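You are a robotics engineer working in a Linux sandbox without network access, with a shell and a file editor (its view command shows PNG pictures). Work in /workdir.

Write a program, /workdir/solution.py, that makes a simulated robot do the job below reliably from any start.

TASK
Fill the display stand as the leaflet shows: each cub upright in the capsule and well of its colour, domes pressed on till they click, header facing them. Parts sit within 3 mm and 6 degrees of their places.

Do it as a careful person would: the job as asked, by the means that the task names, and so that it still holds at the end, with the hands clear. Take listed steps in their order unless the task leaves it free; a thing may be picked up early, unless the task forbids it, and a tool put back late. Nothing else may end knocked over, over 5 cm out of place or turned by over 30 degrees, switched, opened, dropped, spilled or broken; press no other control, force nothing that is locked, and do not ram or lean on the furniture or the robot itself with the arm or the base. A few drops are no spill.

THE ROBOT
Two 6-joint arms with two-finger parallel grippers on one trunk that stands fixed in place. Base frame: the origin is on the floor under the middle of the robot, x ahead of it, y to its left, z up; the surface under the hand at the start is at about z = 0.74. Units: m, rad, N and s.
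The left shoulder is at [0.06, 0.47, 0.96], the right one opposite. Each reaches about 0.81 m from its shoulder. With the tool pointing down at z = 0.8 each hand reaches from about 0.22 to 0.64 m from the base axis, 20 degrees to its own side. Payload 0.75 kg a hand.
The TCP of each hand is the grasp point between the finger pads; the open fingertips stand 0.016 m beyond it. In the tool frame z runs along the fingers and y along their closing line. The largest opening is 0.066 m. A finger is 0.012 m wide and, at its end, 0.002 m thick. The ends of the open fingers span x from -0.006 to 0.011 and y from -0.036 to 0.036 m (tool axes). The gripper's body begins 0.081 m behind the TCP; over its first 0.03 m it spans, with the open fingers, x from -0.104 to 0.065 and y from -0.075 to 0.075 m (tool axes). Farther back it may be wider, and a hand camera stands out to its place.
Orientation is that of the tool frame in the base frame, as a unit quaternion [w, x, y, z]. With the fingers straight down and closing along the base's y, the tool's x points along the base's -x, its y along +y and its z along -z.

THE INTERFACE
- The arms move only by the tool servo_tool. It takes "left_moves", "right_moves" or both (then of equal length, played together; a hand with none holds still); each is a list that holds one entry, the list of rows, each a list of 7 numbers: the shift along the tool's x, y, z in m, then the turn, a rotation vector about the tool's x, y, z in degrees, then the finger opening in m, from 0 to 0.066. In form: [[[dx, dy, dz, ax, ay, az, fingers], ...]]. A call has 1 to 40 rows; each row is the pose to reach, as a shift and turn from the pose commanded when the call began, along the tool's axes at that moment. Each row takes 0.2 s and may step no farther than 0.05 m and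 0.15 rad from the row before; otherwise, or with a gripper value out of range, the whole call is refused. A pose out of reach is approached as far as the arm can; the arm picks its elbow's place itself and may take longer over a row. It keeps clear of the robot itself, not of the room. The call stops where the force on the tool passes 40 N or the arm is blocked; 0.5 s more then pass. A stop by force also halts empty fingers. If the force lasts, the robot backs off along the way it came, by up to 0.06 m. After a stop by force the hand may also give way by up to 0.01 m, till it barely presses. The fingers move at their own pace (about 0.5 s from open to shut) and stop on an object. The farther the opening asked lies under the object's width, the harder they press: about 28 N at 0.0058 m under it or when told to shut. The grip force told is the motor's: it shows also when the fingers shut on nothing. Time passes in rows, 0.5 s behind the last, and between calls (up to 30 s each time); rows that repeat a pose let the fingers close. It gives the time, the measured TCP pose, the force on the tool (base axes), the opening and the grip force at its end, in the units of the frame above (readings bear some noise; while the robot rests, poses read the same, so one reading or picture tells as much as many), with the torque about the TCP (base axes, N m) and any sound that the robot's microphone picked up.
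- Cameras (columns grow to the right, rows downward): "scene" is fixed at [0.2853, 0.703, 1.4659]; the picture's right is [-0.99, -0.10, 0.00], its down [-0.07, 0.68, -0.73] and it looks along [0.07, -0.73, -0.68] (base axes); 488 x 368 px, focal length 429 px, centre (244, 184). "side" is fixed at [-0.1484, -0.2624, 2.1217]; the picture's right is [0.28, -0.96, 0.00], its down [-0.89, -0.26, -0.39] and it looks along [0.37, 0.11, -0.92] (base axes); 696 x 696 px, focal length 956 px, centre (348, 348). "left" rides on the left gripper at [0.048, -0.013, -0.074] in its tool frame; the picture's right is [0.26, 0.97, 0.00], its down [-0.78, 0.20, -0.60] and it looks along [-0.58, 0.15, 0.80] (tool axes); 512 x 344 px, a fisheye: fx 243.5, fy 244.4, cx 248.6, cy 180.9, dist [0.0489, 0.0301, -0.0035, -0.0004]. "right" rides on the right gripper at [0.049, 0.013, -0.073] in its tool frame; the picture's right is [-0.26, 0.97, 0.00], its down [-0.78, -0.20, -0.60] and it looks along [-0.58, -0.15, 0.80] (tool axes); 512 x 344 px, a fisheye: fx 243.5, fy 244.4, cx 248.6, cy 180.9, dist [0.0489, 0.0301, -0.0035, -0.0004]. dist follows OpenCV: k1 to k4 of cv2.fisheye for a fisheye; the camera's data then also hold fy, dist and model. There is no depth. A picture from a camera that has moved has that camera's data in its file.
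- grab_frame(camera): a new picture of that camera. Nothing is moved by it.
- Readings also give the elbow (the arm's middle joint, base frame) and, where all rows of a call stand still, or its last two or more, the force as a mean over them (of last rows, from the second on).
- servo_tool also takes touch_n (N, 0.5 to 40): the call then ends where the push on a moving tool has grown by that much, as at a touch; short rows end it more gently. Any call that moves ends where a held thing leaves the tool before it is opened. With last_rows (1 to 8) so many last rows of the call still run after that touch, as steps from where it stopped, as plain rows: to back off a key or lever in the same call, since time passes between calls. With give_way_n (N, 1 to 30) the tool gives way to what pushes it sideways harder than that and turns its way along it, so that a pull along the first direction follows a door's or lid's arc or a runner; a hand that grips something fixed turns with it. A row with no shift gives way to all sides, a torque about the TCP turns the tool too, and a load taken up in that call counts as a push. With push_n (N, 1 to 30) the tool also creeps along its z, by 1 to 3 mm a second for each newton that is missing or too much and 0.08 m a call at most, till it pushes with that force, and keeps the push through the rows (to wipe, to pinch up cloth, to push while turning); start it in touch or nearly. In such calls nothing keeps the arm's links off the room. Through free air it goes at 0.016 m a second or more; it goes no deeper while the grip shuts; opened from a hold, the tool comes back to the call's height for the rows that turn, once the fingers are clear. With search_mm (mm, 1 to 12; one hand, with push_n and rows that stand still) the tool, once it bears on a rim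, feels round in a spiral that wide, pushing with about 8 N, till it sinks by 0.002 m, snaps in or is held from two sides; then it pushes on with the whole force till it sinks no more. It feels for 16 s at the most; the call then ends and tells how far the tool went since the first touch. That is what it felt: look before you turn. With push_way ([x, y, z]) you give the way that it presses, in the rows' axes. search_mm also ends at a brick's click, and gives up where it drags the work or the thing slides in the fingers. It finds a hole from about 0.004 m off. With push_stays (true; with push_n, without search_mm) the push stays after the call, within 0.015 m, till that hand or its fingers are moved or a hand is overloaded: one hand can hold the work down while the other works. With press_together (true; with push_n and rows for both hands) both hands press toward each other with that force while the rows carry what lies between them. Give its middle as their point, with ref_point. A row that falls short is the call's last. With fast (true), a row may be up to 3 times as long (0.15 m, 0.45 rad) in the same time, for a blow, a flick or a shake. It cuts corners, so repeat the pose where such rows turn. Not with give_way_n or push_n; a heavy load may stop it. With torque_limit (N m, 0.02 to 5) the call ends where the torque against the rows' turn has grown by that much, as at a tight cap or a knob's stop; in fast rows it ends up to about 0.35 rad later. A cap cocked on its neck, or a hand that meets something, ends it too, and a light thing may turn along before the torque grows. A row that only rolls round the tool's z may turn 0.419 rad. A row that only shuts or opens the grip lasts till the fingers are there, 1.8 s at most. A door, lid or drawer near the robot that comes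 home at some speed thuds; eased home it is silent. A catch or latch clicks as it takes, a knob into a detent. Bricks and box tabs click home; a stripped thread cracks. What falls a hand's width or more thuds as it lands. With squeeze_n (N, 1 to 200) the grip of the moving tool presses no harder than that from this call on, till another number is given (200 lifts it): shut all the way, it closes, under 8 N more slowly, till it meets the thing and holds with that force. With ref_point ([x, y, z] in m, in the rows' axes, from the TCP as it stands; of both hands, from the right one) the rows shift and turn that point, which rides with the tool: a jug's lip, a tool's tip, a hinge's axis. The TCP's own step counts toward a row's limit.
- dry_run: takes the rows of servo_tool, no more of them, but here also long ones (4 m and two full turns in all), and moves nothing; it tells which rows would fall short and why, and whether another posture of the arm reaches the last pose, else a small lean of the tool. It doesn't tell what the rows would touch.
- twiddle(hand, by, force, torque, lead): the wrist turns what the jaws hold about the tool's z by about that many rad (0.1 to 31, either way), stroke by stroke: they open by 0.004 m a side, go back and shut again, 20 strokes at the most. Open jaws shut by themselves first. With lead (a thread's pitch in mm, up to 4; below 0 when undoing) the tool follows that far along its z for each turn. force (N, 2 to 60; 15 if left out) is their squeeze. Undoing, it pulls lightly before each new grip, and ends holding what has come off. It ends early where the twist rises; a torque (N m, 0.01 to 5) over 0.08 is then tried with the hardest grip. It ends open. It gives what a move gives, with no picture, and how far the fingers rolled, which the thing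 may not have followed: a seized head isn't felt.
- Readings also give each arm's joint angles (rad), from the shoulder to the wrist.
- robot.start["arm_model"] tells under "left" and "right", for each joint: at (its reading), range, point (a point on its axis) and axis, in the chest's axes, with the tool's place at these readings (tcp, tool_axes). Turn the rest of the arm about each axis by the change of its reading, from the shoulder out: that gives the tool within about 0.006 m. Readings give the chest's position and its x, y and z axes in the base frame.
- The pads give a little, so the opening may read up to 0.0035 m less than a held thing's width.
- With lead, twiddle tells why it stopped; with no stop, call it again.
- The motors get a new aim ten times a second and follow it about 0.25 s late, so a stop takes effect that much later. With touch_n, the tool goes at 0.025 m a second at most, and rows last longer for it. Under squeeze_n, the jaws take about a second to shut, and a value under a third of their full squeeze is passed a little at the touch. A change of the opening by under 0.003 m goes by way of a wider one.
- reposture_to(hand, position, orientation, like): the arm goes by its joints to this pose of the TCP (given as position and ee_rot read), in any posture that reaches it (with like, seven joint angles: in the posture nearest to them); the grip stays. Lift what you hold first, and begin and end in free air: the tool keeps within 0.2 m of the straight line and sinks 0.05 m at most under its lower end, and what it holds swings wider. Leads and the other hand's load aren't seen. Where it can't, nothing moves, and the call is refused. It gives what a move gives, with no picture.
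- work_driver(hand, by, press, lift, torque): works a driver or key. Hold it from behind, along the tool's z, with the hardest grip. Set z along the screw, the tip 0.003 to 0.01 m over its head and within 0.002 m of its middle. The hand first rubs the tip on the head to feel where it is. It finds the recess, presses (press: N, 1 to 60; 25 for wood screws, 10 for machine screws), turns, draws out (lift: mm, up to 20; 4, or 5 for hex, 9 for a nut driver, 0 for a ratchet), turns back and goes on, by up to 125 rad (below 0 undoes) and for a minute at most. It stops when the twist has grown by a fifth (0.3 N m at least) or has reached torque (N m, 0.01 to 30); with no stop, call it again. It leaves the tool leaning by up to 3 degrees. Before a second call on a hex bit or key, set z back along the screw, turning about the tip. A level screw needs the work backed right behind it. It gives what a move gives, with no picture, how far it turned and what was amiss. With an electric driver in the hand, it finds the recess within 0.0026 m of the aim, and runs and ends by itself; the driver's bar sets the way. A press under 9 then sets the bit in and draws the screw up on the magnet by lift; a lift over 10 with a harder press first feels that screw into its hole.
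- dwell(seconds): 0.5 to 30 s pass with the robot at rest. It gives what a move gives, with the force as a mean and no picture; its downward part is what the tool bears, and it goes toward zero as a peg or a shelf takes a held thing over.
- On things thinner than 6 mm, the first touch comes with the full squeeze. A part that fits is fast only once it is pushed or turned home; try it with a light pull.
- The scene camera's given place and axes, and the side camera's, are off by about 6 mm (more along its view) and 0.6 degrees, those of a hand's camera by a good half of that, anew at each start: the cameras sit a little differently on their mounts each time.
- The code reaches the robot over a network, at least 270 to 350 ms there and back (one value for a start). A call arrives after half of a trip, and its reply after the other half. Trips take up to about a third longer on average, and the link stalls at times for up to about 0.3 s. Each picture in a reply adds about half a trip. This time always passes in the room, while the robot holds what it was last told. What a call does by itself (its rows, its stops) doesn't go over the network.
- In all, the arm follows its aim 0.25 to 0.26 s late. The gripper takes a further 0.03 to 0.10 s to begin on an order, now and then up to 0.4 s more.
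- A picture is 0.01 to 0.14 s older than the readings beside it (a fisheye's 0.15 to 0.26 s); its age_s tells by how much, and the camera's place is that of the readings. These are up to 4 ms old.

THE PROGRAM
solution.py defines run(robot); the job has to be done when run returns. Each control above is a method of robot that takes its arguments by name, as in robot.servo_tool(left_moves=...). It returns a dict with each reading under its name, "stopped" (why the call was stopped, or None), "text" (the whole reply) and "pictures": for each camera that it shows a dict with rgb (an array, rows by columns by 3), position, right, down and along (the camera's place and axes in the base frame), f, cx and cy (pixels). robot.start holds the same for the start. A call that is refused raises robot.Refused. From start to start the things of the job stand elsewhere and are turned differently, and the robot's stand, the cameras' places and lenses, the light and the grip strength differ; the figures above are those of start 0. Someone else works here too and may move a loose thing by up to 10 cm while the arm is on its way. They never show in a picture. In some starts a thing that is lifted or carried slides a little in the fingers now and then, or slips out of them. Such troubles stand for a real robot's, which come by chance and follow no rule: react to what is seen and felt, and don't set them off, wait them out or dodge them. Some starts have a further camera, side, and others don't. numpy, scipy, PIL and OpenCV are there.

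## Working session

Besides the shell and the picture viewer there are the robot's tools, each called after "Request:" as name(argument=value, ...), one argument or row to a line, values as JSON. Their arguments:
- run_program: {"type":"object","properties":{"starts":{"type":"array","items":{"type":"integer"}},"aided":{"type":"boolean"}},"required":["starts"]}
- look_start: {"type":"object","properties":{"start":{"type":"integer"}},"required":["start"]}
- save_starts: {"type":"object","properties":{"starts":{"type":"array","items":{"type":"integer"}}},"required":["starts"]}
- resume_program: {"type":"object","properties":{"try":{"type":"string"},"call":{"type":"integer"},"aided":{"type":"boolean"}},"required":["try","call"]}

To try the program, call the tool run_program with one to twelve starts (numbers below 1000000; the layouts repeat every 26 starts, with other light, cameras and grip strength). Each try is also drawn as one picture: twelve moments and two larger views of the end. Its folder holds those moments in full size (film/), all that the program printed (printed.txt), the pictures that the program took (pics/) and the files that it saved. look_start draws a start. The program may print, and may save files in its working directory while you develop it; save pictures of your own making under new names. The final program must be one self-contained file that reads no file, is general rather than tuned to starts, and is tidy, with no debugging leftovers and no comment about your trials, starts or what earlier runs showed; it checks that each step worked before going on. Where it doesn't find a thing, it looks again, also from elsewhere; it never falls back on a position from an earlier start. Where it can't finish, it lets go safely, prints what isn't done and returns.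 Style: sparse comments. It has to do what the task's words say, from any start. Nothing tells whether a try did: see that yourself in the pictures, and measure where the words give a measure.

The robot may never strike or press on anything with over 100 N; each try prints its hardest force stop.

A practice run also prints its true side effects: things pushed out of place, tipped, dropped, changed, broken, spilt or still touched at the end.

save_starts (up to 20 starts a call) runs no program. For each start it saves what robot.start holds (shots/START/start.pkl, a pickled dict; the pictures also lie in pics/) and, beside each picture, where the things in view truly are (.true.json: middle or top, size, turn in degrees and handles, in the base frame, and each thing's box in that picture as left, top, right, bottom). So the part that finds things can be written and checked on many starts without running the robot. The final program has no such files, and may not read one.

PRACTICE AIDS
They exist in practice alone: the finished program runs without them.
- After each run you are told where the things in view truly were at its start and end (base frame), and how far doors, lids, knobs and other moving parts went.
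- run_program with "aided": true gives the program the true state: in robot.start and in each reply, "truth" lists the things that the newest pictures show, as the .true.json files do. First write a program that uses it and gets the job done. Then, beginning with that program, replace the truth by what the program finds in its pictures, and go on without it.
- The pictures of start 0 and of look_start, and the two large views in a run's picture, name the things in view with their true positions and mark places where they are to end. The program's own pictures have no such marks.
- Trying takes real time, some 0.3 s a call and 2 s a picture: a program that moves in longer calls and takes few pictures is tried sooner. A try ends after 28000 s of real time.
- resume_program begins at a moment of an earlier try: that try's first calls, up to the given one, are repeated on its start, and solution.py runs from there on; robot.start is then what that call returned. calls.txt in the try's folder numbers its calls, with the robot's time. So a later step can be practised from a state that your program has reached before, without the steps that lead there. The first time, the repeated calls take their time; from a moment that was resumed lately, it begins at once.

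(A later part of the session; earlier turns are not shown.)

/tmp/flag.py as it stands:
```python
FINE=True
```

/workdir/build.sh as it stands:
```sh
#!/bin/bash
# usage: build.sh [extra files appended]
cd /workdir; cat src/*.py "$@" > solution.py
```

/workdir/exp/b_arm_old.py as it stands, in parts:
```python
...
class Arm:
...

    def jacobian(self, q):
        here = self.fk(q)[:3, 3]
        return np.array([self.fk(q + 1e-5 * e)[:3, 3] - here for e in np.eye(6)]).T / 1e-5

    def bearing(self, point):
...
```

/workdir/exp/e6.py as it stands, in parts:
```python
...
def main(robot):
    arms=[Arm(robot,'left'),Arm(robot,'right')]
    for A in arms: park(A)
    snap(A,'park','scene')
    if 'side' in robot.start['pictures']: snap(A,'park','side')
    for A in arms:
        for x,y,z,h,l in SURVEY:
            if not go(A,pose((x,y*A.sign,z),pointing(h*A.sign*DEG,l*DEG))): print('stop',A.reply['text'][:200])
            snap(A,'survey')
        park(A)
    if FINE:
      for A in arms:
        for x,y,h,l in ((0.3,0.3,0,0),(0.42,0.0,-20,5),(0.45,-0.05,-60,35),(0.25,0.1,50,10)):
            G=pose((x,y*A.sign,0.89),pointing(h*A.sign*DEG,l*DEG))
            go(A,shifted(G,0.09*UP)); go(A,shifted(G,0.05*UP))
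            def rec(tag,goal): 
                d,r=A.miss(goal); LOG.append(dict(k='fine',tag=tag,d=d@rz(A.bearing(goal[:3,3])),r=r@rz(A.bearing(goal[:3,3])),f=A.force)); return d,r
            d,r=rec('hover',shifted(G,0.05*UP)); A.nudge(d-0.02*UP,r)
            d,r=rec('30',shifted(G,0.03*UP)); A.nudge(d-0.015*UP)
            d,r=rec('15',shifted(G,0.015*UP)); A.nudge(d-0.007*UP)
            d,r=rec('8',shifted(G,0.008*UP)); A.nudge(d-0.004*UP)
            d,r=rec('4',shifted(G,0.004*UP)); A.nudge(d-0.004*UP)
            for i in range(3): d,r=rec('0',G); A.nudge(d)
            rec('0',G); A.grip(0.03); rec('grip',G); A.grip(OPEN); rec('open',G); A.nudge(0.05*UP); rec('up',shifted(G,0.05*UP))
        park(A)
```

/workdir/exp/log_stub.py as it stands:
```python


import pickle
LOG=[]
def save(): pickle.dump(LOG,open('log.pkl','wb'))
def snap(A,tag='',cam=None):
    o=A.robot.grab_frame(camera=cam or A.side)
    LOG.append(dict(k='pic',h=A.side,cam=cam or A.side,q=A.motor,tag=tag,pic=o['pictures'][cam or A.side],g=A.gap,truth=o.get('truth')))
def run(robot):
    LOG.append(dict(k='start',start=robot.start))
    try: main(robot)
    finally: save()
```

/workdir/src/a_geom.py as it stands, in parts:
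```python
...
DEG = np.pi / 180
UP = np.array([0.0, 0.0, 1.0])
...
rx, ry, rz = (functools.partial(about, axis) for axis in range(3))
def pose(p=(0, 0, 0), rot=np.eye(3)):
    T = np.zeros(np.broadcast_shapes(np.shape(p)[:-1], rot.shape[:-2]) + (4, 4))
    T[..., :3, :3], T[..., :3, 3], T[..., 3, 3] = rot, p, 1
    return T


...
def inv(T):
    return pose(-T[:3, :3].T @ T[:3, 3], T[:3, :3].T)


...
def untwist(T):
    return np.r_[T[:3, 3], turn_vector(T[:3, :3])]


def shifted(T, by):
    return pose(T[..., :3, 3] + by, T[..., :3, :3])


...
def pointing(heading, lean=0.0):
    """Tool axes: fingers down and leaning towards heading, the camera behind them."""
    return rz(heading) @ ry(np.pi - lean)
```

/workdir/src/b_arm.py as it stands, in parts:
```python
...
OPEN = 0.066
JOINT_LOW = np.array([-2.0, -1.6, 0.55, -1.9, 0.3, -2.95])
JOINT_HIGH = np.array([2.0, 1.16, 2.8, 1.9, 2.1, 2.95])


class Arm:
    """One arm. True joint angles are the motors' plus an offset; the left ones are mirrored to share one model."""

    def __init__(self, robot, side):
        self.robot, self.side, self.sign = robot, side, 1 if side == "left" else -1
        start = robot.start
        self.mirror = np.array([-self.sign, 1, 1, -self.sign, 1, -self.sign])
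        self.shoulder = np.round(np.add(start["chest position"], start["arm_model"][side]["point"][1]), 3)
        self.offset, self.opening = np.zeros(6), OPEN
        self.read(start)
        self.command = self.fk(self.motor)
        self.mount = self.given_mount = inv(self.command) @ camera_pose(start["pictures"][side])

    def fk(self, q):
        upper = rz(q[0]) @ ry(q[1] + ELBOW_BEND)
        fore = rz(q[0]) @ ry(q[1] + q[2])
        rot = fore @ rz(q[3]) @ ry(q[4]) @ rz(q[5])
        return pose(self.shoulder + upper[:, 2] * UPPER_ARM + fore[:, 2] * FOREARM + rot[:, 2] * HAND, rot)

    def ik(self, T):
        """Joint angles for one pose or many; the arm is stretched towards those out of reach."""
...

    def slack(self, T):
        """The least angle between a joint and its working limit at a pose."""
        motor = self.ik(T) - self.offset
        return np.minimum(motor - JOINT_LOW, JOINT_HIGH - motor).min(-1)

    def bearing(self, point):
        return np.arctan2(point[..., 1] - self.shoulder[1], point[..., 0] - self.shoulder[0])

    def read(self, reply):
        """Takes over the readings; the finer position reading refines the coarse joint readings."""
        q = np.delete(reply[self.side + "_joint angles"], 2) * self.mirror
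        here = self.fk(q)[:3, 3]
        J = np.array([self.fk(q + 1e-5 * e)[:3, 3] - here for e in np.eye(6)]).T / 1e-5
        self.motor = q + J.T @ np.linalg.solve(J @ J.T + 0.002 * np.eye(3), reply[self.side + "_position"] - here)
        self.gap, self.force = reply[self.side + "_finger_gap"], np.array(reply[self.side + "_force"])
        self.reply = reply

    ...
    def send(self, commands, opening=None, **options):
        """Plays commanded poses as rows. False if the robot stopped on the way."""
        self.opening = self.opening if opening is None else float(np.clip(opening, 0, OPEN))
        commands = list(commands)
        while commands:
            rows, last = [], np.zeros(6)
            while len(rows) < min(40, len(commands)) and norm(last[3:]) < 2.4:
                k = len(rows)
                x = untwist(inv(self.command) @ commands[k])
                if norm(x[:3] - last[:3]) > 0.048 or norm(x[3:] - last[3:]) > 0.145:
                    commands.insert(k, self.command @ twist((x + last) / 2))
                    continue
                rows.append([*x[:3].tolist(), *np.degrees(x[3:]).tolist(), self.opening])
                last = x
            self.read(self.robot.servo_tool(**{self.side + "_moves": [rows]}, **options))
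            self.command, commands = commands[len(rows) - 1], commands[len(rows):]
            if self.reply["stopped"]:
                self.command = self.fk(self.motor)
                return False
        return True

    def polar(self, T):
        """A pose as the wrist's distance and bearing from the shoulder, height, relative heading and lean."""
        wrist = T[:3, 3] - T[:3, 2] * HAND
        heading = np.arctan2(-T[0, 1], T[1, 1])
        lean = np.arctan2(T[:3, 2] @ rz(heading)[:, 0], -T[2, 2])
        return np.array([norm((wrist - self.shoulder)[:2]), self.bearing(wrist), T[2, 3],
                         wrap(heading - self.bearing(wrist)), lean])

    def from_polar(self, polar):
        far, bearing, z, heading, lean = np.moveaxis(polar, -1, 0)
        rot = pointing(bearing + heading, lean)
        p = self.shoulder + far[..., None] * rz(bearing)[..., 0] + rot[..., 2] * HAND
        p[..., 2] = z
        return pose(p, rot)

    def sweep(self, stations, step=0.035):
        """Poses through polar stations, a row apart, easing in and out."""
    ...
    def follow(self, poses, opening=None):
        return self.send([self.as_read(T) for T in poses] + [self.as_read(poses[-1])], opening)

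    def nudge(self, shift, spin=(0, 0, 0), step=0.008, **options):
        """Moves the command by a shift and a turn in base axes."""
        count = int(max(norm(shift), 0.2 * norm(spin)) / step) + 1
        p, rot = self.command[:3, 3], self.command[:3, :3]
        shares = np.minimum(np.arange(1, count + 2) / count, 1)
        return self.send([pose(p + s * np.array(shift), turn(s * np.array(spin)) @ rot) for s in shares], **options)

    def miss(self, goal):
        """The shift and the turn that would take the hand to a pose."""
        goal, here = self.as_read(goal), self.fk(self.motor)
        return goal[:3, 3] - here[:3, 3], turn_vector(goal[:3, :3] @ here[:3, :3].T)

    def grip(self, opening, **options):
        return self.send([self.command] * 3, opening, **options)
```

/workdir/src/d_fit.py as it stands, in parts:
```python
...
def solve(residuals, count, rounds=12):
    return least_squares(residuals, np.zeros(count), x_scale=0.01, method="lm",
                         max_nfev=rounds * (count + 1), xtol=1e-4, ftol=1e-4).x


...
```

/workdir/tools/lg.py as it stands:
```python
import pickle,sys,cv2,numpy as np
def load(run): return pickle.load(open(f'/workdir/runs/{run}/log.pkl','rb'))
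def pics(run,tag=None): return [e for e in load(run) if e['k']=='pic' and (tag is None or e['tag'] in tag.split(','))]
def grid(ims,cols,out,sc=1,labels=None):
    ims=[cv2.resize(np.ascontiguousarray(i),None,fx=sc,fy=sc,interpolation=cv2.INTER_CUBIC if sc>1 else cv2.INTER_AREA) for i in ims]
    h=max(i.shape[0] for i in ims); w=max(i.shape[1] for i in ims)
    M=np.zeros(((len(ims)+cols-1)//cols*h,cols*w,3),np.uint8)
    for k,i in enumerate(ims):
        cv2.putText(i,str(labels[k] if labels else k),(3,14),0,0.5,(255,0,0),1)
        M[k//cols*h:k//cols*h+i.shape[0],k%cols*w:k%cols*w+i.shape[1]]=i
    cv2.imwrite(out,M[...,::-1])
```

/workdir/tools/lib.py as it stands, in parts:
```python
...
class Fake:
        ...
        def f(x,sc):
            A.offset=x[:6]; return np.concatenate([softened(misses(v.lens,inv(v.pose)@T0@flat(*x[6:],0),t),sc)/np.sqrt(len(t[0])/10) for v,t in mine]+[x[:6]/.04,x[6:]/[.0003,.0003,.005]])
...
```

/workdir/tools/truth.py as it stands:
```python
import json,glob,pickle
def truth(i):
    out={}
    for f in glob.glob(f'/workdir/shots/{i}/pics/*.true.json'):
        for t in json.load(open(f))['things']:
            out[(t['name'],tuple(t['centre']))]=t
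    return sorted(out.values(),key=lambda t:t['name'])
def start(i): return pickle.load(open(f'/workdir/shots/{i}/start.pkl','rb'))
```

```bash
cd /workdir; export OMP_NUM_THREADS=1
python3 - <<'EOF'
s=open('/workdir/src/b_arm.py').read()
s=s.replace('''JOINT_LOW = np.array([-2.0, -1.6, 0.55,''','''JOINT_LOW = np.array([-2.0, -1.6, 0.72,''')
s=s.replace('''2.1, 2.95])
''','''2.1, 2.95])
# Friction: a joint stands still while its command lies within a band of this width.
BAND = np.array([0.6, 1.5, 1.0, 0.5, 0.3, 0.8]) * DEG
NOISE = np.random.default_rng(0).normal(size=(500, 6))
''')
s=s.replace('''        self.command = self.fk(self.motor)
        self.mount =''','''        self.command = self.fk(self.motor)
        self.band_middle, self.going = np.zeros(6), np.zeros(6)
        self.mount =''')
s=s.replace('''        here = self.fk(q)[:3, 3]
        J = np.array([self.fk(q + 1e-5 * e)[:3, 3] - here for e in np.eye(6)]).T / 1e-5
        self.motor = q + J.T @ np.linalg.solve(J @ J.T + 0.002 * np.eye(3), reply[self.side + "_position"] - here)
''','''        J, rest = self.jacobian(q), reply[self.side + "_position"] - self.fk(q)[:3, 3]
        self.motor = q + J.T @ np.linalg.solve(J @ J.T + 0.002 * np.eye(3), rest)
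''')
s=s.replace('''    def slack(self, T):''','''    def jacobian(self, q):
        return np.array([self.fk(q + 1e-5 * e)[:3, 3] - self.fk(q)[:3, 3] for e in np.eye(6)]).T / 1e-5

    def slack(self, T):''')
s=s.replace('''        commands = list(commands)
''','''        commands, before = list(commands), self.motor
''')
s=s.replace('''                return False
        return True
''','''                return False
        self.learn_friction(self.motor - before)
        return True

    def learn_friction(self, moved):
        """A joint that has just moved has its command at the edge of its band."""
        lead = self.ik(self.command) - self.motor
        slid = (np.abs(moved) > 0.1 * DEG) | ((moved * self.going > 0.03 * DEG))
        self.going = np.where(slid, np.sign(moved), self.going)
        self.band_middle = np.where(slid, lead - self.going * BAND / 2,
                                    np.clip(self.band_middle, lead - BAND / 2, lead + BAND / 2))
''')
s=s.replace('''    def grip(self''','''    def steer(self, goal, **options):
        """Shifts the command so that, with the joints' friction, the hand should come to a pose's position."""
        wanted, aim, J = self.miss(goal)[0], self.ik(self.command), self.jacobian(self.motor)
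        doubt = NOISE[:16] * BAND
        upper = self.band_middle + BAND / 2 + doubt * np.where(self.going > 0, 0.04, 0.25)
        lower = self.band_middle - BAND / 2 + doubt[::-1] * np.where(self.going < 0, 0.04, 0.25)
        shift = wanted
        for spread in (0.006, 0.002, 0.0007, 0.0002):
            shifts = shift + spread * NOISE[:, :3] * (np.arange(len(NOISE)) > 0)[:, None]
            lead = (self.ik(shifted(self.command, shifts)) - self.motor)[:, None]
            moved = np.maximum(lead - upper, 0) + np.minimum(lead - lower, 0)
            cost = ((moved @ J.T - wanted) ** 2).sum(-1).mean(1) + 0.004 * ((shifts - wanted) ** 2).sum(1)
            shift = shifts[cost.argmin()]
        return self.nudge(shift, **options)

    def grip(self''')
open('/workdir/src/b_arm.py','w').write(s)
EOF
cat > exp/e7.py <<'EOF'
def go(A,T): return A.follow(A.sweep([A.polar(A.tcp),A.polar(T)]))
def park(A): go(A,pose((0.26,0.52*A.sign,1.03),pointing(0.)))
def main(robot):
    arms=[Arm(robot,'left'),Arm(robot,'right')]
    for A in arms: park(A)
    rng=np.random.default_rng(int(robot.start['left_position'][0]*1e4))
    for A in arms:
        for far,b,h,l in ((0.3,-30,0,0),(0.45,-50,40,5),(0.53,-60,0,0),(0.575,-60,10,5),(0.56,-65,-20,30),(0.5,-60,60,25),(0.57,-70,0,38)):
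            G=A.from_polar(np.array([far,b*A.sign*DEG,0.80,h*A.sign*DEG,l*DEG]))
            go(A,shifted(G,0.08*UP)); go(A,shifted(G,0.04*UP))
            G=shifted(G,rng.normal(size=3)*[.002,.002,0])
            def rec(tag,goal): 
                d,r=A.miss(goal); B=rz(A.bearing(goal[:3,3])); LOG.append(dict(k='fine',tag=tag,d=d@B,r=r@B,f=A.force,a=A.ik(A.command),q=A.motor,t=A.reply['time'],p=far)); return d,r
            rec('hover',shifted(G,0.04*UP))
            for z in (0.025,0.016,0.010,0.006,0.003,0,0):
                A.steer(shifted(G,z*UP)); rec(z,shifted(G,z*UP))
            A.grip(0.03); rec('grip',G); A.steer(shifted(G,0.05*UP)); rec('up',shifted(G,0.05*UP))
        park(A)
EOF
./build.sh exp/log_stub.py exp/e7.py
```

```text
(no output)
```

Request:
run_program(
  starts=[24],
  aided=true,
)

```text
start 24: the program ran to its end; ended at 288 s after 158 calls; force stops 0; side effects: none; picture: runs/013_start24/film.png
truly, at the start (base frame, m): display stand middle [0.438, -0.004, 0.759], turned -88.0 degrees; well insert middle [0.302, 0.024, 0.747], turned -80.0 degrees; header card middle [0.638, 0.28, 0.801], turned -81.0 degrees; pink capsule cup middle [0.457, -0.198, 0.751], turned -26.0 degrees; pink cub middle [0.548, -0.026, 0.758], turned 146.0 degrees; blue capsule cup middle [0.329, -0.163, 0.751], turned 103.0 degrees; blue cub middle [0.297, 0.341, 0.758], turned -76.0 degrees; yellow capsule cup middle [0.297, -0.284, 0.751], turned 97.0 degrees; yellow cub middle [0.545, 0.115, 0.758], turned 142.0 degrees; capsule dome middle [0.376, -0.354, 0.759], turned -98.0 degrees; capsule dome middle [0.587, -0.109, 0.755], turned 154.0 degrees; capsule dome middle [0.49, -0.38, 0.759], turned -101.0 degrees; cub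 tray middle [0.394, 0.298, 0.748], turned -65.0 degrees; capsule tray middle [0.456, -0.326, 0.748], turned -98.0 degrees; card holder middle [0.637, 0.28, 0.752], turned -81.0 degrees
truly, at the end (base frame, m): display stand middle [0.438, -0.004, 0.759], turned -88.0 degrees; well insert middle [0.302, 0.024, 0.747], turned -80.0 degrees; header card middle [0.638, 0.28, 0.801], turned -81.0 degrees; pink capsule cup middle [0.457, -0.198, 0.751], turned -26.0 degrees; pink cub middle [0.548, -0.026, 0.758], turned 146.0 degrees; blue capsule cup middle [0.329, -0.163, 0.751], turned 103.0 degrees; blue cub middle [0.297, 0.341, 0.758], turned -76.0 degrees; yellow capsule cup middle [0.297, -0.284, 0.751], turned 97.0 degrees; yellow cub middle [0.545, 0.115, 0.758], turned 142.0 degrees; capsule dome middle [0.376, -0.354, 0.759], turned -98.0 degrees; capsule dome middle [0.587, -0.109, 0.755], turned 154.0 degrees; capsule dome middle [0.49, -0.38, 0.759], turned -101.0 degrees; road wheel middle [0.405, 0.649, 0.751], turned -90.0 degrees; collar middle [0.404, 0.708, 0.75], turned -90.0 degrees; drive gear middle [0.472, 0.645, 0.757], turned 30.0 degrees; cub tray middle [0.394, 0.298, 0.748], turned -65.0 degrees
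```

```bash
cd /workdir; export OMP_NUM_THREADS=1; cat > tools/fine.py <<'EOF'
exec(open('/workdir/tools/lib.py').read())
E=[e for r in sys.argv[2:] for e in load(r) if e['k']=='fine']; n=int(sys.argv[1])
D=np.array([np.r_[e['d']*1000,np.degrees(e['r'])] for e in E]).reshape(-1,n,6)
for k in range(n): print(E[k]['tag'],'mean',D[:,k].mean(0).round(1),'sd',D[:,k].std(0).round(1),'max',abs(D[:,k]).max(0).round(1))
for i,d in enumerate(D[:14]): print(E[i*n]['p'],d[1:-1,0].round(1),d[1:-1,2].round(1))
EOF
python3 tools/fine.py 10 013_start24
```

```text
hover mean [-2.8 -1.4 -5.1 -0.   0.4 -0.1] sd [1.8 3.6 0.9 0.3 0.3 0.4] max [5.7 8.7 7.  0.6 1.  0.6]
0.025 mean [ 0.6 -0.1 -0.4 -0.   0.4 -0.1] sd [0.7 0.9 0.4 0.3 0.3 0.3] max [1.8 2.6 1.1 0.6 1.1 0.5]
0.016 mean [ 0.6  0.3  0.5 -0.1  0.3 -0.1] sd [0.5 0.4 1.  0.3 0.3 0.3] max [1.3 0.9 3.2 0.6 1.1 0.5]
0.01 mean [ 0.3  0.2  0.4 -0.1  0.3 -0.1] sd [0.5 0.6 0.8 0.3 0.3 0.3] max [1.6 1.3 2.  0.6 0.9 0.6]
0.006 mean [-0.   0.1 -0.1 -0.1  0.3 -0.1] sd [0.7 0.6 0.7 0.3 0.3 0.3] max [1.9 1.3 1.3 0.6 0.7 0.5]
0.003 mean [ 0.2  0.2  0.4 -0.1  0.2 -0.1] sd [0.7 0.7 0.9 0.3 0.2 0.2] max [1.3 1.6 2.  0.6 0.6 0.5]
0 mean [ 0.4  0.1  0.2 -0.1  0.1 -0.1] sd [0.8 0.8 1.  0.3 0.2 0.2] max [1.6 2.2 3.  0.6 0.4 0.5]
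0 mean [ 0.3  0.2  0.2 -0.1 -0.  -0.1] sd [0.8 0.8 1.  0.3 0.3 0.2] max [1.9 1.8 2.7 0.6 0.5 0.5]
grip mean [ 0.3  0.2  0.4 -0.  -0.  -0.1] sd [0.9 0.8 1.1 0.3 0.3 0.2] max [2.1 1.7 2.7 0.7 0.5 0.5]
up mean [ 2.8  0.2  1.4 -0.  -1.6 -0.1] sd [1.2 1.1 3.9 0.4 0.6 0.3] max [5.7 2.3 7.4 0.8 2.4 0.8]
0.3 [0.3 0.8 0.2 0.3 0.3 0.9 0.8 0.5] [-0.4  0.   1.   0.5  0.5 -0.4  1.   1.1]
0.45 [ 1.5  1.3 -0.1 -0.   0.2  0.4 -0.   0.1] [-0.4  0.4 -0.5 -0.3  0.3  1.1  1.2  1.4]
0.53 [ 0.8  0.3 -0.2 -0.4  1.3  1.1  1.3  1.3] [-1.   0.8  0.8  0.2  1.1 -0.4 -0.1  0.4]
0.575 [-0.3  0.5  0.3  0.2  0.2 -0.2 -0.1  0.2] [-1.1  0.6  1.1 -0.1  0.6 -0.3 -0.   0.3]
0.56 [-0.3 -0.2 -0.5 -0.4  0.4  0.6  0.7  1.1] [-0.  -0.7 -0.5 -0.5  1.6  0.2  0.5  1.1]
0.5 [ 1.6  1.3  1.6 -1.9 -1.3 -1.6 -0.3 -0.6] [ 0.   1.4  1.5 -1.3  0.5 -0.5 -0.4 -0.6]
0.57 [ 0.6  1.3  0.8  1.1  0.4  1.6 -1.9 -2.1] [-1.   3.2 -0.9  1.2 -2.   3.  -2.7 -2.7]
0.3 [ 0.   0.5  0.3  0.1  0.2 -0.  -0.2 -0.8] [-0.6  0.3  1.  -1.   0.8  0.3  0.3  0.3]
0.45 [ 1.6  0.4 -0.  -0.5  0.6  0.1  0.3  0.4] [-0.2  0.6  0.2  0.3  0.3 -0.2  0.2  0.4]
0.53 [0.3 0.2 0.1 0.1 0.6 1.4 0.3 0.1] [ 0.1  0.1  0.   0.3  0.4  1.5 -0.7 -0.7]
0.575 [ 0.6  0.5  0.  -0.   1.1  0.1  0.3  0.1] [-0.5 -1.2  2.  -1.   1.8 -0.5  0.5  0.4]
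0.56 [ 0.1  0.4  0.3 -0.3 -0.9 -0.3  0.4  0.6] [-0.3  1.   0.1 -0.3 -0.8 -0.7  1.   1.5]
0.5 [1.8 1.  0.7 0.9 0.5 0.6 1.1 1.1] [ 0.1  0.6 -0.2  0.7  0.6  0.2  1.   1.1]
0.57 [-0.1 -0.   0.  -0.  -0.4  0.6  1.5  1.8] [-0.7 -0.2  0.6 -0.   0.4 -0.2  1.4  1.9]
```

```bash
cd /workdir; export OMP_NUM_THREADS=1; python3 -c "
exec(open('/workdir/tools/lib.py').read())
E=[e for e in load('013_start24') if e['k']=='fine']
a=np.degrees([e['a'] for e in E]).reshape(-1,10,6); q=np.degrees([e['q'] for e in E]).reshape(-1,10,6)
np.set_printoptions(precision=2,formatter={'float':lambda x:'%5.2f'%x})
for t in (2,5,6,10):
  print('trial',t)
  for j in (0,1,2,3,4): print(j+1,'dq',np.diff(q[t,:,j]),'lead',(a-q)[t,:,j])
dq=np.diff(q,axis=1).reshape(-1,6); L=(a-q)[:,1:].reshape(-1,6)
for j in range(6):
  for lo,hi in((-9,-.5),(-.5,-.2),(-.2,-.08),(-.08,-.03),(-.03,.03),(.03,.08),(.08,.2),(.2,.5),(.5,9)):
    m=(dq[:,j]>lo)&(dq[:,j]<=hi); print('%5.2f+-%.2f(%2d)'%(L[m,j].mean(),L[m,j].std(),m.sum()) if m.sum()>1 else ' '*15,end=' ')
  print()
"
```

```text
trial 2
1 dq [-0.71  0.01 -0.01  0.03 -0.01  0.00 -0.00  0.03 -0.03] lead [-0.45 -0.38  0.09  0.10  0.07 -0.04 -0.05 -0.05 -0.09 -0.08]
2 dq [ 0.50  1.04  0.65  0.32  0.12  0.14  0.03  0.04 -2.81] lead [ 0.12  0.27  0.23  0.10  0.03  0.09  0.19  0.11  0.07 -1.55]
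3 dq [ 3.01  0.25  0.00  0.09  0.58  0.05  0.01  0.03 -5.25] lead [ 0.86  0.81  0.78  0.93  1.09  0.81  0.79  0.72  0.68  0.39]
4 dq [-0.03  0.00 -0.00  0.01 -0.00  0.00 -0.00 -0.10 -0.01] lead [-0.30 -0.27 -0.28 -0.27 -0.29 -0.28 -0.28 -0.28 -0.18 -0.17]
5 dq [-3.55 -1.27 -0.64 -0.44 -0.57 -0.23 -0.00 -0.08 10.19] lead [-0.48 -0.54 -0.50 -0.53 -0.59 -0.51 -0.54 -0.43 -0.34 -0.55]
trial 5
1 dq [ 0.06 -0.02  0.01 -0.01  0.02  0.02 -0.00 -0.01 -0.06] lead [ 0.32 -0.00  0.01  0.01 -0.03 -0.37 -0.44 -0.48 -0.46  0.04]
2 dq [ 0.90  1.16  0.69  0.86  0.54  0.24  0.00 -0.01 -5.41] lead [ 0.33  0.52  0.44  0.32  0.29  0.25  0.31 -0.46 -0.45 -1.22]
3 dq [ 3.09  0.05 -0.01 -1.41 -0.04 -0.02 -0.03 -0.03  0.59] lead [ 0.84  0.50  0.47  0.50 -0.04  0.03  0.06  0.12  0.15  0.40]
4 dq [ 1.56  0.40  0.18 -0.18  0.07  0.12 -0.12  0.00 -1.91] lead [ 0.41  0.33  0.39  0.47  0.18  0.37  0.39  0.21  0.21  0.06]
5 dq [-3.48 -0.95 -0.40  0.76 -0.18 -0.25  0.42 -0.02  4.43] lead [-0.50 -0.30 -0.30 -0.42 -0.19 -0.33 -0.34 -0.10 -0.08  0.02]
trial 6
1 dq [-0.30 -0.24 -0.01 -0.02 -0.04 -0.01  0.01 -0.01 -0.04] lead [-0.29 -0.46 -0.48 -0.28 -0.52 -0.42 -0.34 -0.30 -0.29 -0.34]
2 dq [ 0.97  1.24  0.23  0.57  0.03  0.69  0.52  0.02 -4.43] lead [-0.11  0.07 -0.16 -0.07 -0.12  0.05 -0.13 -0.17 -0.19 -1.89]
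3 dq [ 1.72  0.02  0.00  0.04  0.03  0.06 -2.31 -0.03  0.44] lead [ 1.02  0.90  0.95  0.98  0.97  0.96  0.98  0.54  0.57  1.07]
4 dq [ 0.41  0.35  0.06  0.11 -0.01 -0.00 -0.17 -0.00  0.01] lead [-0.57 -0.44 -0.47 -0.74 -0.53 -0.59 -0.67 -0.60 -0.60 -0.61]
5 dq [-2.75 -0.88 -0.40 -0.49 -0.36 -0.36  1.99 -0.03  5.02] lead [-0.84 -0.84 -1.04 -0.98 -1.04 -0.92 -1.14 -0.88 -0.85 -0.67]
trial 10
1 dq [ 0.05 -0.18 -0.01 -0.01  0.00  0.02  0.01 -0.00 -0.06] lead [-0.10 -0.08 -0.40 -0.08 -0.05  0.07 -0.06 -0.08 -0.08 -0.00]
2 dq [ 0.50  0.46  0.89 -0.01  0.25  1.03  0.12  0.03 -1.80] lead [-0.37 -0.29  0.03 -0.21 -0.17 -0.13 -0.04 -0.14 -0.16 -2.08]
3 dq [ 2.60  0.73  0.05  0.21  0.64 -1.94 -0.06 -0.07 -5.49] lead [ 1.47  1.47  1.13  1.29  1.41  1.06  0.10  0.29  0.36  0.70]
4 dq [-0.10 -0.02 -0.00 -0.00  0.00  0.01  0.00 -0.00  0.02] lead [ 0.08  0.16  0.22  0.19  0.19  0.17  0.19  0.18  0.19  0.20]
5 dq [-3.12 -1.30 -0.86 -0.30 -0.72  1.50  0.03  0.03  8.85] lead [-0.80 -0.87 -0.75 -0.73 -0.81 -0.66 -0.39 -0.57 -0.61 -0.59]
-0.36+-0.02( 2) -0.42+-0.08( 5) -0.33+-0.09( 7) -0.20+-0.16(13) -0.07+-0.23(80)  0.02+-0.21(12)  0.29+-0.05( 4)  0.32+-0.06( 2)                 
-1.48+-0.62(14)                                                 -0.08+-0.30(21) -0.02+-0.29( 7) -0.04+-0.22( 6)  0.11+-0.31(32)  0.15+-0.30(46) 
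 0.16+-0.53(16)                                  0.24+-0.32( 9)  0.68+-0.56(33)  0.88+-0.52(25)  0.94+-0.28(10)  1.28+-0.38(13)  0.98+-0.51(20) 
-0.14+-0.42( 3) -0.53+-0.44( 7) -0.18+-0.64(19)  0.36+-0.71( 4) -0.10+-0.52(66) -0.16+-0.59( 5)  0.30+-0.42(10)  0.18+-0.42( 8)  0.04+-0.43( 4) 
-0.63+-0.39(52) -0.76+-0.41(26) -0.54+-0.43( 8) -0.56+-0.53( 2) -0.63+-0.34(16) -0.76+-0.36( 3)                                 -0.43+-0.27( 9) 
-0.30+-0.26( 7) -0.38+-0.31( 8) -0.21+-0.27( 8) -0.24+-0.25( 2)  0.03+-0.37(78)  0.38+-0.50( 5)  0.11+-0.12( 3)  0.74+-0.32( 9)  0.19+-0.59( 6) 
```

```bash
cd /workdir
python3 - <<'EOF'
s=open('/workdir/exp/e6.py').read()
s=s[:s.index('    if FINE:')]+'''    A=arms[0]
    if abs(robot.start['left_position'][0]-X0)<1e-4:
      for y in (0.0,0.1,0.2,0.3,0.4):
        for h in (0,-60,-120,-180,60):
          res=[]
          for x in (0.28,0.25,0.22,0.19):
            T=pose((x,y,0.765),pointing(h*DEG))
            rows=[untwist(inv(A.command)@P) for P in (pose((0.33,y+.05,0.93),pointing(h*DEG*.6)),pose((x+.05,y,0.88),pointing(h*DEG)),shifted(T,0.08*UP),T)]
            o=robot.dry_run(left_moves=[[[*r[:3].tolist(),*np.degrees(r[3:]).tolist(),0.066] for r in rows]])
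            LOG.append(dict(k='dry',x=x,y=y,h=h,o=o,slack=A.slack(T)))
'''
import sys; sys.path.insert(0,'/workdir/tools')
from truth import start
open('/workdir/exp/e8.py','w').write(s+'X0=%r\n'%float(start(2)['left_position'][0]))
EOF
./build.sh exp/log_stub.py exp/e8.py
```

```text
(no output)
```

Request:
run_program(
  starts=[2,11,31,21,22,16],
  aided=true,
)

```text
start 2: the program ran to its end; ended at 140 s after 142 calls; force stops 0; side effects: none; picture: runs/014_start2/film.png
truly, at the start (base frame, m): display stand middle [0.506, -0.041, 0.759], turned -80.0 degrees; well insert middle [0.351, -0.062, 0.747], turned -116.0 degrees; header card middle [0.57, 0.261, 0.801], turned -79.0 degrees; pink capsule cup middle [0.34, -0.464, 0.751], turned 71.0 degrees; pink cub middle [0.326, 0.082, 0.758], turned 153.0 degrees; blue capsule cup middle [0.438, -0.354, 0.755], turned 103.0 degrees; blue cub middle [0.419, 0.203, 0.762], turned -82.0 degrees; yellow capsule cup middle [0.278, -0.337, 0.751], turned -167.0 degrees; yellow cub middle [0.305, 0.198, 0.758], turned -46.0 degrees; capsule dome middle [0.282, -0.236, 0.755], turned -129.0 degrees; capsule dome middle [0.409, -0.265, 0.759], turned 113.0 degrees; capsule dome middle [0.527, -0.354, 0.759], turned -91.0 degrees; capsule tray middle [0.452, -0.315, 0.748], turned -91.0 degrees; cub tray middle [0.401, 0.22, 0.748], turned -87.0 degrees; leaflet middle [0.74, -0.115, 0.873], turned -101.0 degrees
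truly, at the end (base frame, m): display stand middle [0.506, -0.041, 0.759], turned -80.0 degrees; well insert middle [0.351, -0.062, 0.747], turned -116.0 degrees; header card middle [0.57, 0.261, 0.801], turned -79.0 degrees; pink capsule cup middle [0.34, -0.464, 0.751], turned 71.0 degrees; pink cub middle [0.326, 0.082, 0.758], turned 153.0 degrees; blue capsule cup middle [0.438, -0.354, 0.755], turned 103.0 degrees; blue cub middle [0.419, 0.203, 0.762], turned -82.0 degrees; yellow capsule cup middle [0.278, -0.337, 0.751], turned -167.0 degrees; yellow cub middle [0.305, 0.198, 0.758], turned -46.0 degrees; capsule dome middle [0.282, -0.236, 0.755], turned -129.0 degrees; capsule dome middle [0.409, -0.265, 0.759], turned 113.0 degrees; capsule dome middle [0.527, -0.354, 0.759], turned -91.0 degrees; road wheel middle [0.405, 0.599, 0.751], turned -90.0 degrees; drive gear middle [0.472, 0.595, 0.757], turned 30.0 degrees; gear tray middle [0.44, 0.655, 0.748], turned -90.0 degrees; double gear middle [0.475, 0.655, 0.75], turned -50.0 degrees

start 11: the program ran to its end; ended at 102 s after 42 calls; force stops 0; side effects: none; picture: runs/014_start11/film.png
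truly, at the start (base frame, m): display stand middle [0.45, 0.009, 0.759], turned 46.0 degrees; well insert middle [0.263, -0.013, 0.747], turned -89.0 degrees; header card middle [0.522, 0.243, 0.801], turned -90.0 degrees; pink capsule cup middle [0.231, -0.175, 0.751], turned 0.0 degrees; pink cub middle [0.252, 0.282, 0.758], turned -159.0 degrees; blue capsule cup middle [0.493, -0.36, 0.755], turned -137.0 degrees; blue cub middle [0.235, 0.145, 0.758], turned 1.0 degrees; yellow capsule cup middle [0.316, -0.267, 0.755], turned -51.0 degrees; yellow cub middle [0.28, 0.184, 0.758], turned -65.0 degrees; capsule dome middle [0.366, -0.153, 0.755], turned -58.0 degrees; capsule dome middle [0.227, -0.29, 0.755], turned -20.0 degrees; capsule dome middle [0.487, -0.144, 0.755], turned -96.0 degrees; capsule tray middle [0.403, -0.329, 0.748], turned -86.0 degrees; leaflet middle [0.676, -0.083, 0.873], turned -89.0 degrees; cub tray middle [0.37, 0.25, 0.748], turned -90.0 degrees; card holder middle [0.52, 0.243, 0.752], turned -90.0 degrees
truly, at the end (base frame, m): display stand middle [0.45, 0.009, 0.759], turned 46.0 degrees; well insert middle [0.263, -0.013, 0.747], turned -89.0 degrees; header card middle [0.522, 0.243, 0.801], turned -90.0 degrees; pink capsule cup middle [0.231, -0.175, 0.751], turned 0.0 degrees; pink cub middle [0.252, 0.282, 0.758], turned -159.0 degrees; blue capsule cup middle [0.493, -0.36, 0.755], turned -137.0 degrees; blue cub middle [0.235, 0.145, 0.758], turned 1.0 degrees; yellow capsule cup middle [0.316, -0.267, 0.755], turned -51.0 degrees; yellow cub middle [0.28, 0.184, 0.758], turned -65.0 degrees; capsule dome middle [0.366, -0.153, 0.755], turned -58.0 degrees; capsule dome middle [0.227, -0.29, 0.755], turned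 -20.0 degrees; capsule dome middle [0.487, -0.144, 0.755], turned -96.0 degrees; drive gear middle [0.422, 0.645, 0.757], turned 30.0 degrees; gear tray middle [0.39, 0.705, 0.748], turned -90.0 degrees; capsule tray middle [0.403, -0.329, 0.748], turned -86.0 degrees; double gear middle [0.425, 0.705, 0.75], turned -50.0 degrees

start 31: the program ran to its end; ended at 103 s after 42 calls; force stops 0; side effects: none; picture: runs/014_start31/film.png
truly, at the start (base frame, m): display stand middle [0.489, 0.004, 0.759], turned 50.0 degrees; well insert middle [0.333, 0.003, 0.747], turned -93.0 degrees; header card middle [0.561, 0.297, 0.801], turned -61.0 degrees; pink capsule cup middle [0.525, -0.162, 0.751], turned -1.0 degrees; pink cub middle [0.264, -0.012, 0.758], turned 92.0 degrees; blue capsule cup middle [0.621, -0.426, 0.751], turned -168.0 degrees; blue cub middle [0.439, 0.299, 0.762], turned -173.0 degrees; yellow capsule cup middle [0.365, -0.367, 0.755], turned -47.0 degrees; yellow cub middle [0.379, 0.258, 0.762], turned -105.0 degrees; capsule dome middle [0.277, -0.204, 0.755], turned -105.0 degrees; capsule dome middle [0.377, -0.162, 0.755], turned 142.0 degrees; capsule dome middle [0.363, -0.267, 0.759], turned -106.0 degrees; cub tray middle [0.407, 0.251, 0.748], turned -86.0 degrees; capsule tray middle [0.44, -0.3, 0.748], turned -90.0 degrees; card holder middle [0.559, 0.296, 0.752], turned -61.0 degrees
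truly, at the end (base frame, m): display stand middle [0.489, 0.004, 0.759], turned 50.0 degrees; well insert middle [0.333, 0.003, 0.747], turned -93.0 degrees; header card middle [0.561, 0.297, 0.801], turned -61.0 degrees; pink capsule cup middle [0.525, -0.162, 0.751], turned -1.0 degrees; pink cub middle [0.264, -0.012, 0.758], turned 92.0 degrees; blue capsule cup middle [0.621, -0.426, 0.751], turned -168.0 degrees; blue cub middle [0.439, 0.299, 0.762], turned -173.0 degrees; yellow capsule cup middle [0.365, -0.367, 0.755], turned -47.0 degrees; yellow cub middle [0.379, 0.258, 0.762], turned -105.0 degrees; capsule dome middle [0.277, -0.204, 0.755], turned -105.0 degrees; capsule dome middle [0.377, -0.162, 0.755], turned 142.0 degrees; capsule dome middle [0.363, -0.267, 0.759], turned -106.0 degrees; road wheel middle [0.405, 0.649, 0.751], turned -90.0 degrees; drive gear middle [0.472, 0.645, 0.757], turned 30.0 degrees; gear tray middle [0.44, 0.705, 0.748], turned -90.0 degrees; capsule tray middle [0.44, -0.3, 0.748], turned -90.0 degrees

start 21: the program ran to its end; ended at 101 s after 42 calls; force stops 0; side effects: none; picture: runs/014_start21/film.png
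truly, at the start (base frame, m): display stand middle [0.451, -0.099, 0.759], turned -87.0 degrees; well insert middle [0.335, -0.11, 0.747], turned -88.0 degrees; header card middle [0.578, 0.077, 0.801], turned -87.0 degrees; pink capsule cup middle [0.338, -0.27, 0.751], turned 12.0 degrees; pink cub middle [0.507, 0.161, 0.758], turned 28.0 degrees; blue capsule cup middle [0.567, -0.307, 0.751], turned -43.0 degrees; blue cub middle [0.274, 0.077, 0.758], turned -118.0 degrees; yellow capsule cup middle [0.433, -0.289, 0.751], turned -92.0 degrees; yellow cub middle [0.532, 0.241, 0.758], turned -51.0 degrees; capsule dome middle [0.283, -0.46, 0.755], turned -88.0 degrees; capsule dome middle [0.451, -0.434, 0.759], turned -176.0 degrees; capsule dome middle [0.55, -0.495, 0.759], turned 159.0 degrees; capsule tray middle [0.461, -0.431, 0.748], turned -91.0 degrees; cub tray middle [0.42, 0.15, 0.748], turned -90.0 degrees; card holder middle [0.577, 0.077, 0.752], turned -87.0 degrees
truly, at the end (base frame, m): display stand middle [0.451, -0.099, 0.759], turned -87.0 degrees; well insert middle [0.335, -0.11, 0.747], turned -88.0 degrees; header card middle [0.578, 0.077, 0.801], turned -87.0 degrees; pink capsule cup middle [0.338, -0.27, 0.751], turned 12.0 degrees; pink cub middle [0.507, 0.161, 0.758], turned 28.0 degrees; blue capsule cup middle [0.567, -0.307, 0.751], turned -43.0 degrees; blue cub middle [0.274, 0.077, 0.758], turned -118.0 degrees; yellow capsule cup middle [0.433, -0.289, 0.751], turned -92.0 degrees; yellow cub middle [0.532, 0.241, 0.758], turned -51.0 degrees; capsule dome middle [0.283, -0.46, 0.755], turned -88.0 degrees; capsule dome middle [0.451, -0.434, 0.759], turned -176.0 degrees; capsule dome middle [0.55, -0.495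, 0.759], turned 159.0 degrees; road wheel middle [0.405, 0.549, 0.751], turned -90.0 degrees; gear tray middle [0.44, 0.605, 0.748], turned -90.0 degrees; drive gear middle [0.472, 0.545, 0.757], turned 30.0 degrees; capsule tray middle [0.461, -0.431, 0.748], turned -91.0 degrees

start 22: the program ran to its end; ended at 102 s after 42 calls; force stops 0; side effects: none; picture: runs/014_start22/film.png
truly, at the start (base frame, m): display stand middle [0.558, -0.004, 0.759], turned 45.0 degrees; well insert middle [0.37, -0.015, 0.747], turned -93.0 degrees; header card middle [0.615, 0.273, 0.801], turned -100.0 degrees; pink capsule cup middle [0.329, -0.178, 0.751], turned 106.0 degrees; pink cub middle [0.352, 0.204, 0.758], turned -173.0 degrees; blue capsule cup middle [0.615, -0.161, 0.751], turned 72.0 degrees; blue cub middle [0.514, 0.177, 0.762], turned 3.0 degrees; yellow capsule cup middle [0.439, -0.329, 0.755], turned 94.0 degrees; yellow cub middle [0.764, 0.267, 0.758], turned -110.0 degrees; capsule dome middle [0.458, -0.175, 0.755], turned 109.0 degrees; capsule dome middle [0.529, -0.288, 0.759], turned 145.0 degrees; capsule dome middle [0.608, -0.337, 0.759], turned -15.0 degrees; capsule tray middle [0.511, -0.336, 0.748], turned -94.0 degrees; cub tray middle [0.494, 0.24, 0.748], turned -85.0 degrees
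truly, at the end (base frame, m): display stand middle [0.558, -0.004, 0.759], turned 45.0 degrees; well insert middle [0.37, -0.015, 0.747], turned -93.0 degrees; header card middle [0.615, 0.273, 0.801], turned -100.0 degrees; pink capsule cup middle [0.329, -0.178, 0.751], turned 106.0 degrees; pink cub middle [0.352, 0.204, 0.758], turned -173.0 degrees; blue capsule cup middle [0.615, -0.161, 0.751], turned 72.0 degrees; blue cub middle [0.514, 0.177, 0.762], turned 3.0 degrees; yellow capsule cup middle [0.439, -0.329, 0.755], turned 94.0 degrees; yellow cub middle [0.764, 0.267, 0.758], turned -110.0 degrees; capsule dome middle [0.458, -0.175, 0.755], turned 109.0 degrees; capsule dome middle [0.529, -0.288, 0.759], turned 145.0 degrees; capsule dome middle [0.608, -0.337, 0.759], turned -15.0 degrees; road wheel middle [0.455, 0.649, 0.751], turned -90.0 degrees; drive gear middle [0.522, 0.645, 0.757], turned 30.0 degrees; gear tray middle [0.49, 0.705, 0.748], turned -90.0 degrees; capsule tray middle [0.511, -0.336, 0.748], turned -94.0 degrees

start 16: the program ran to its end; ended at 103 s after 42 calls; force stops 0; side effects: none; picture: runs/014_start16/film.png
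truly, at the start (base frame, m): display stand middle [0.415, -0.003, 0.759], turned -170.0 degrees; well insert middle [0.24, -0.025, 0.747], turned 95.0 degrees; header card middle [0.504, 0.206, 0.801], turned -74.0 degrees; pink capsule cup middle [0.441, -0.163, 0.751], turned 33.0 degrees; pink cub middle [0.343, 0.196, 0.762], turned -157.0 degrees; blue capsule cup middle [0.318, -0.485, 0.751], turned -128.0 degrees; blue cub middle [0.594, 0.171, 0.758], turned 172.0 degrees; yellow capsule cup middle [0.322, -0.189, 0.751], turned 99.0 degrees; yellow cub middle [0.41, 0.091, 0.758], turned 77.0 degrees; capsule dome middle [0.221, -0.307, 0.755], turned 113.0 degrees; capsule dome middle [0.304, -0.401, 0.759], turned -70.0 degrees; capsule dome middle [0.414, -0.482, 0.755], turned -166.0 degrees; capsule tray middle [0.39, -0.35, 0.748], turned -90.0 degrees; cub tray middle [0.361, 0.195, 0.748], turned -88.0 degrees; card holder middle [0.502, 0.205, 0.752], turned -74.0 degrees; leaflet middle [0.701, -0.163, 0.873], turned -92.0 degrees
truly, at the end (base frame, m): display stand middle [0.415, -0.003, 0.759], turned -170.0 degrees; well insert middle [0.24, -0.025, 0.747], turned 95.0 degrees; header card middle [0.504, 0.206, 0.801], turned -74.0 degrees; pink capsule cup middle [0.441, -0.163, 0.751], turned 33.0 degrees; pink cub middle [0.343, 0.196, 0.762], turned -157.0 degrees; blue capsule cup middle [0.318, -0.485, 0.751], turned -128.0 degrees; blue cub middle [0.594, 0.171, 0.758], turned 172.0 degrees; yellow capsule cup middle [0.322, -0.189, 0.751], turned 99.0 degrees; yellow cub middle [0.41, 0.091, 0.758], turned 77.0 degrees; capsule dome middle [0.221, -0.307, 0.755], turned 113.0 degrees; capsule dome middle [0.304, -0.401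, 0.759], turned -70.0 degrees; capsule dome middle [0.414, -0.482, 0.755], turned -166.0 degrees; road wheel middle [0.355, 0.599, 0.751], turned -90.0 degrees; drive gear middle [0.422, 0.595, 0.757], turned 30.0 degrees; gear tray middle [0.39, 0.655, 0.748], turned -90.0 degrees; capsule tray middle [0.39, -0.35, 0.748], turned -90.0 degrees
```

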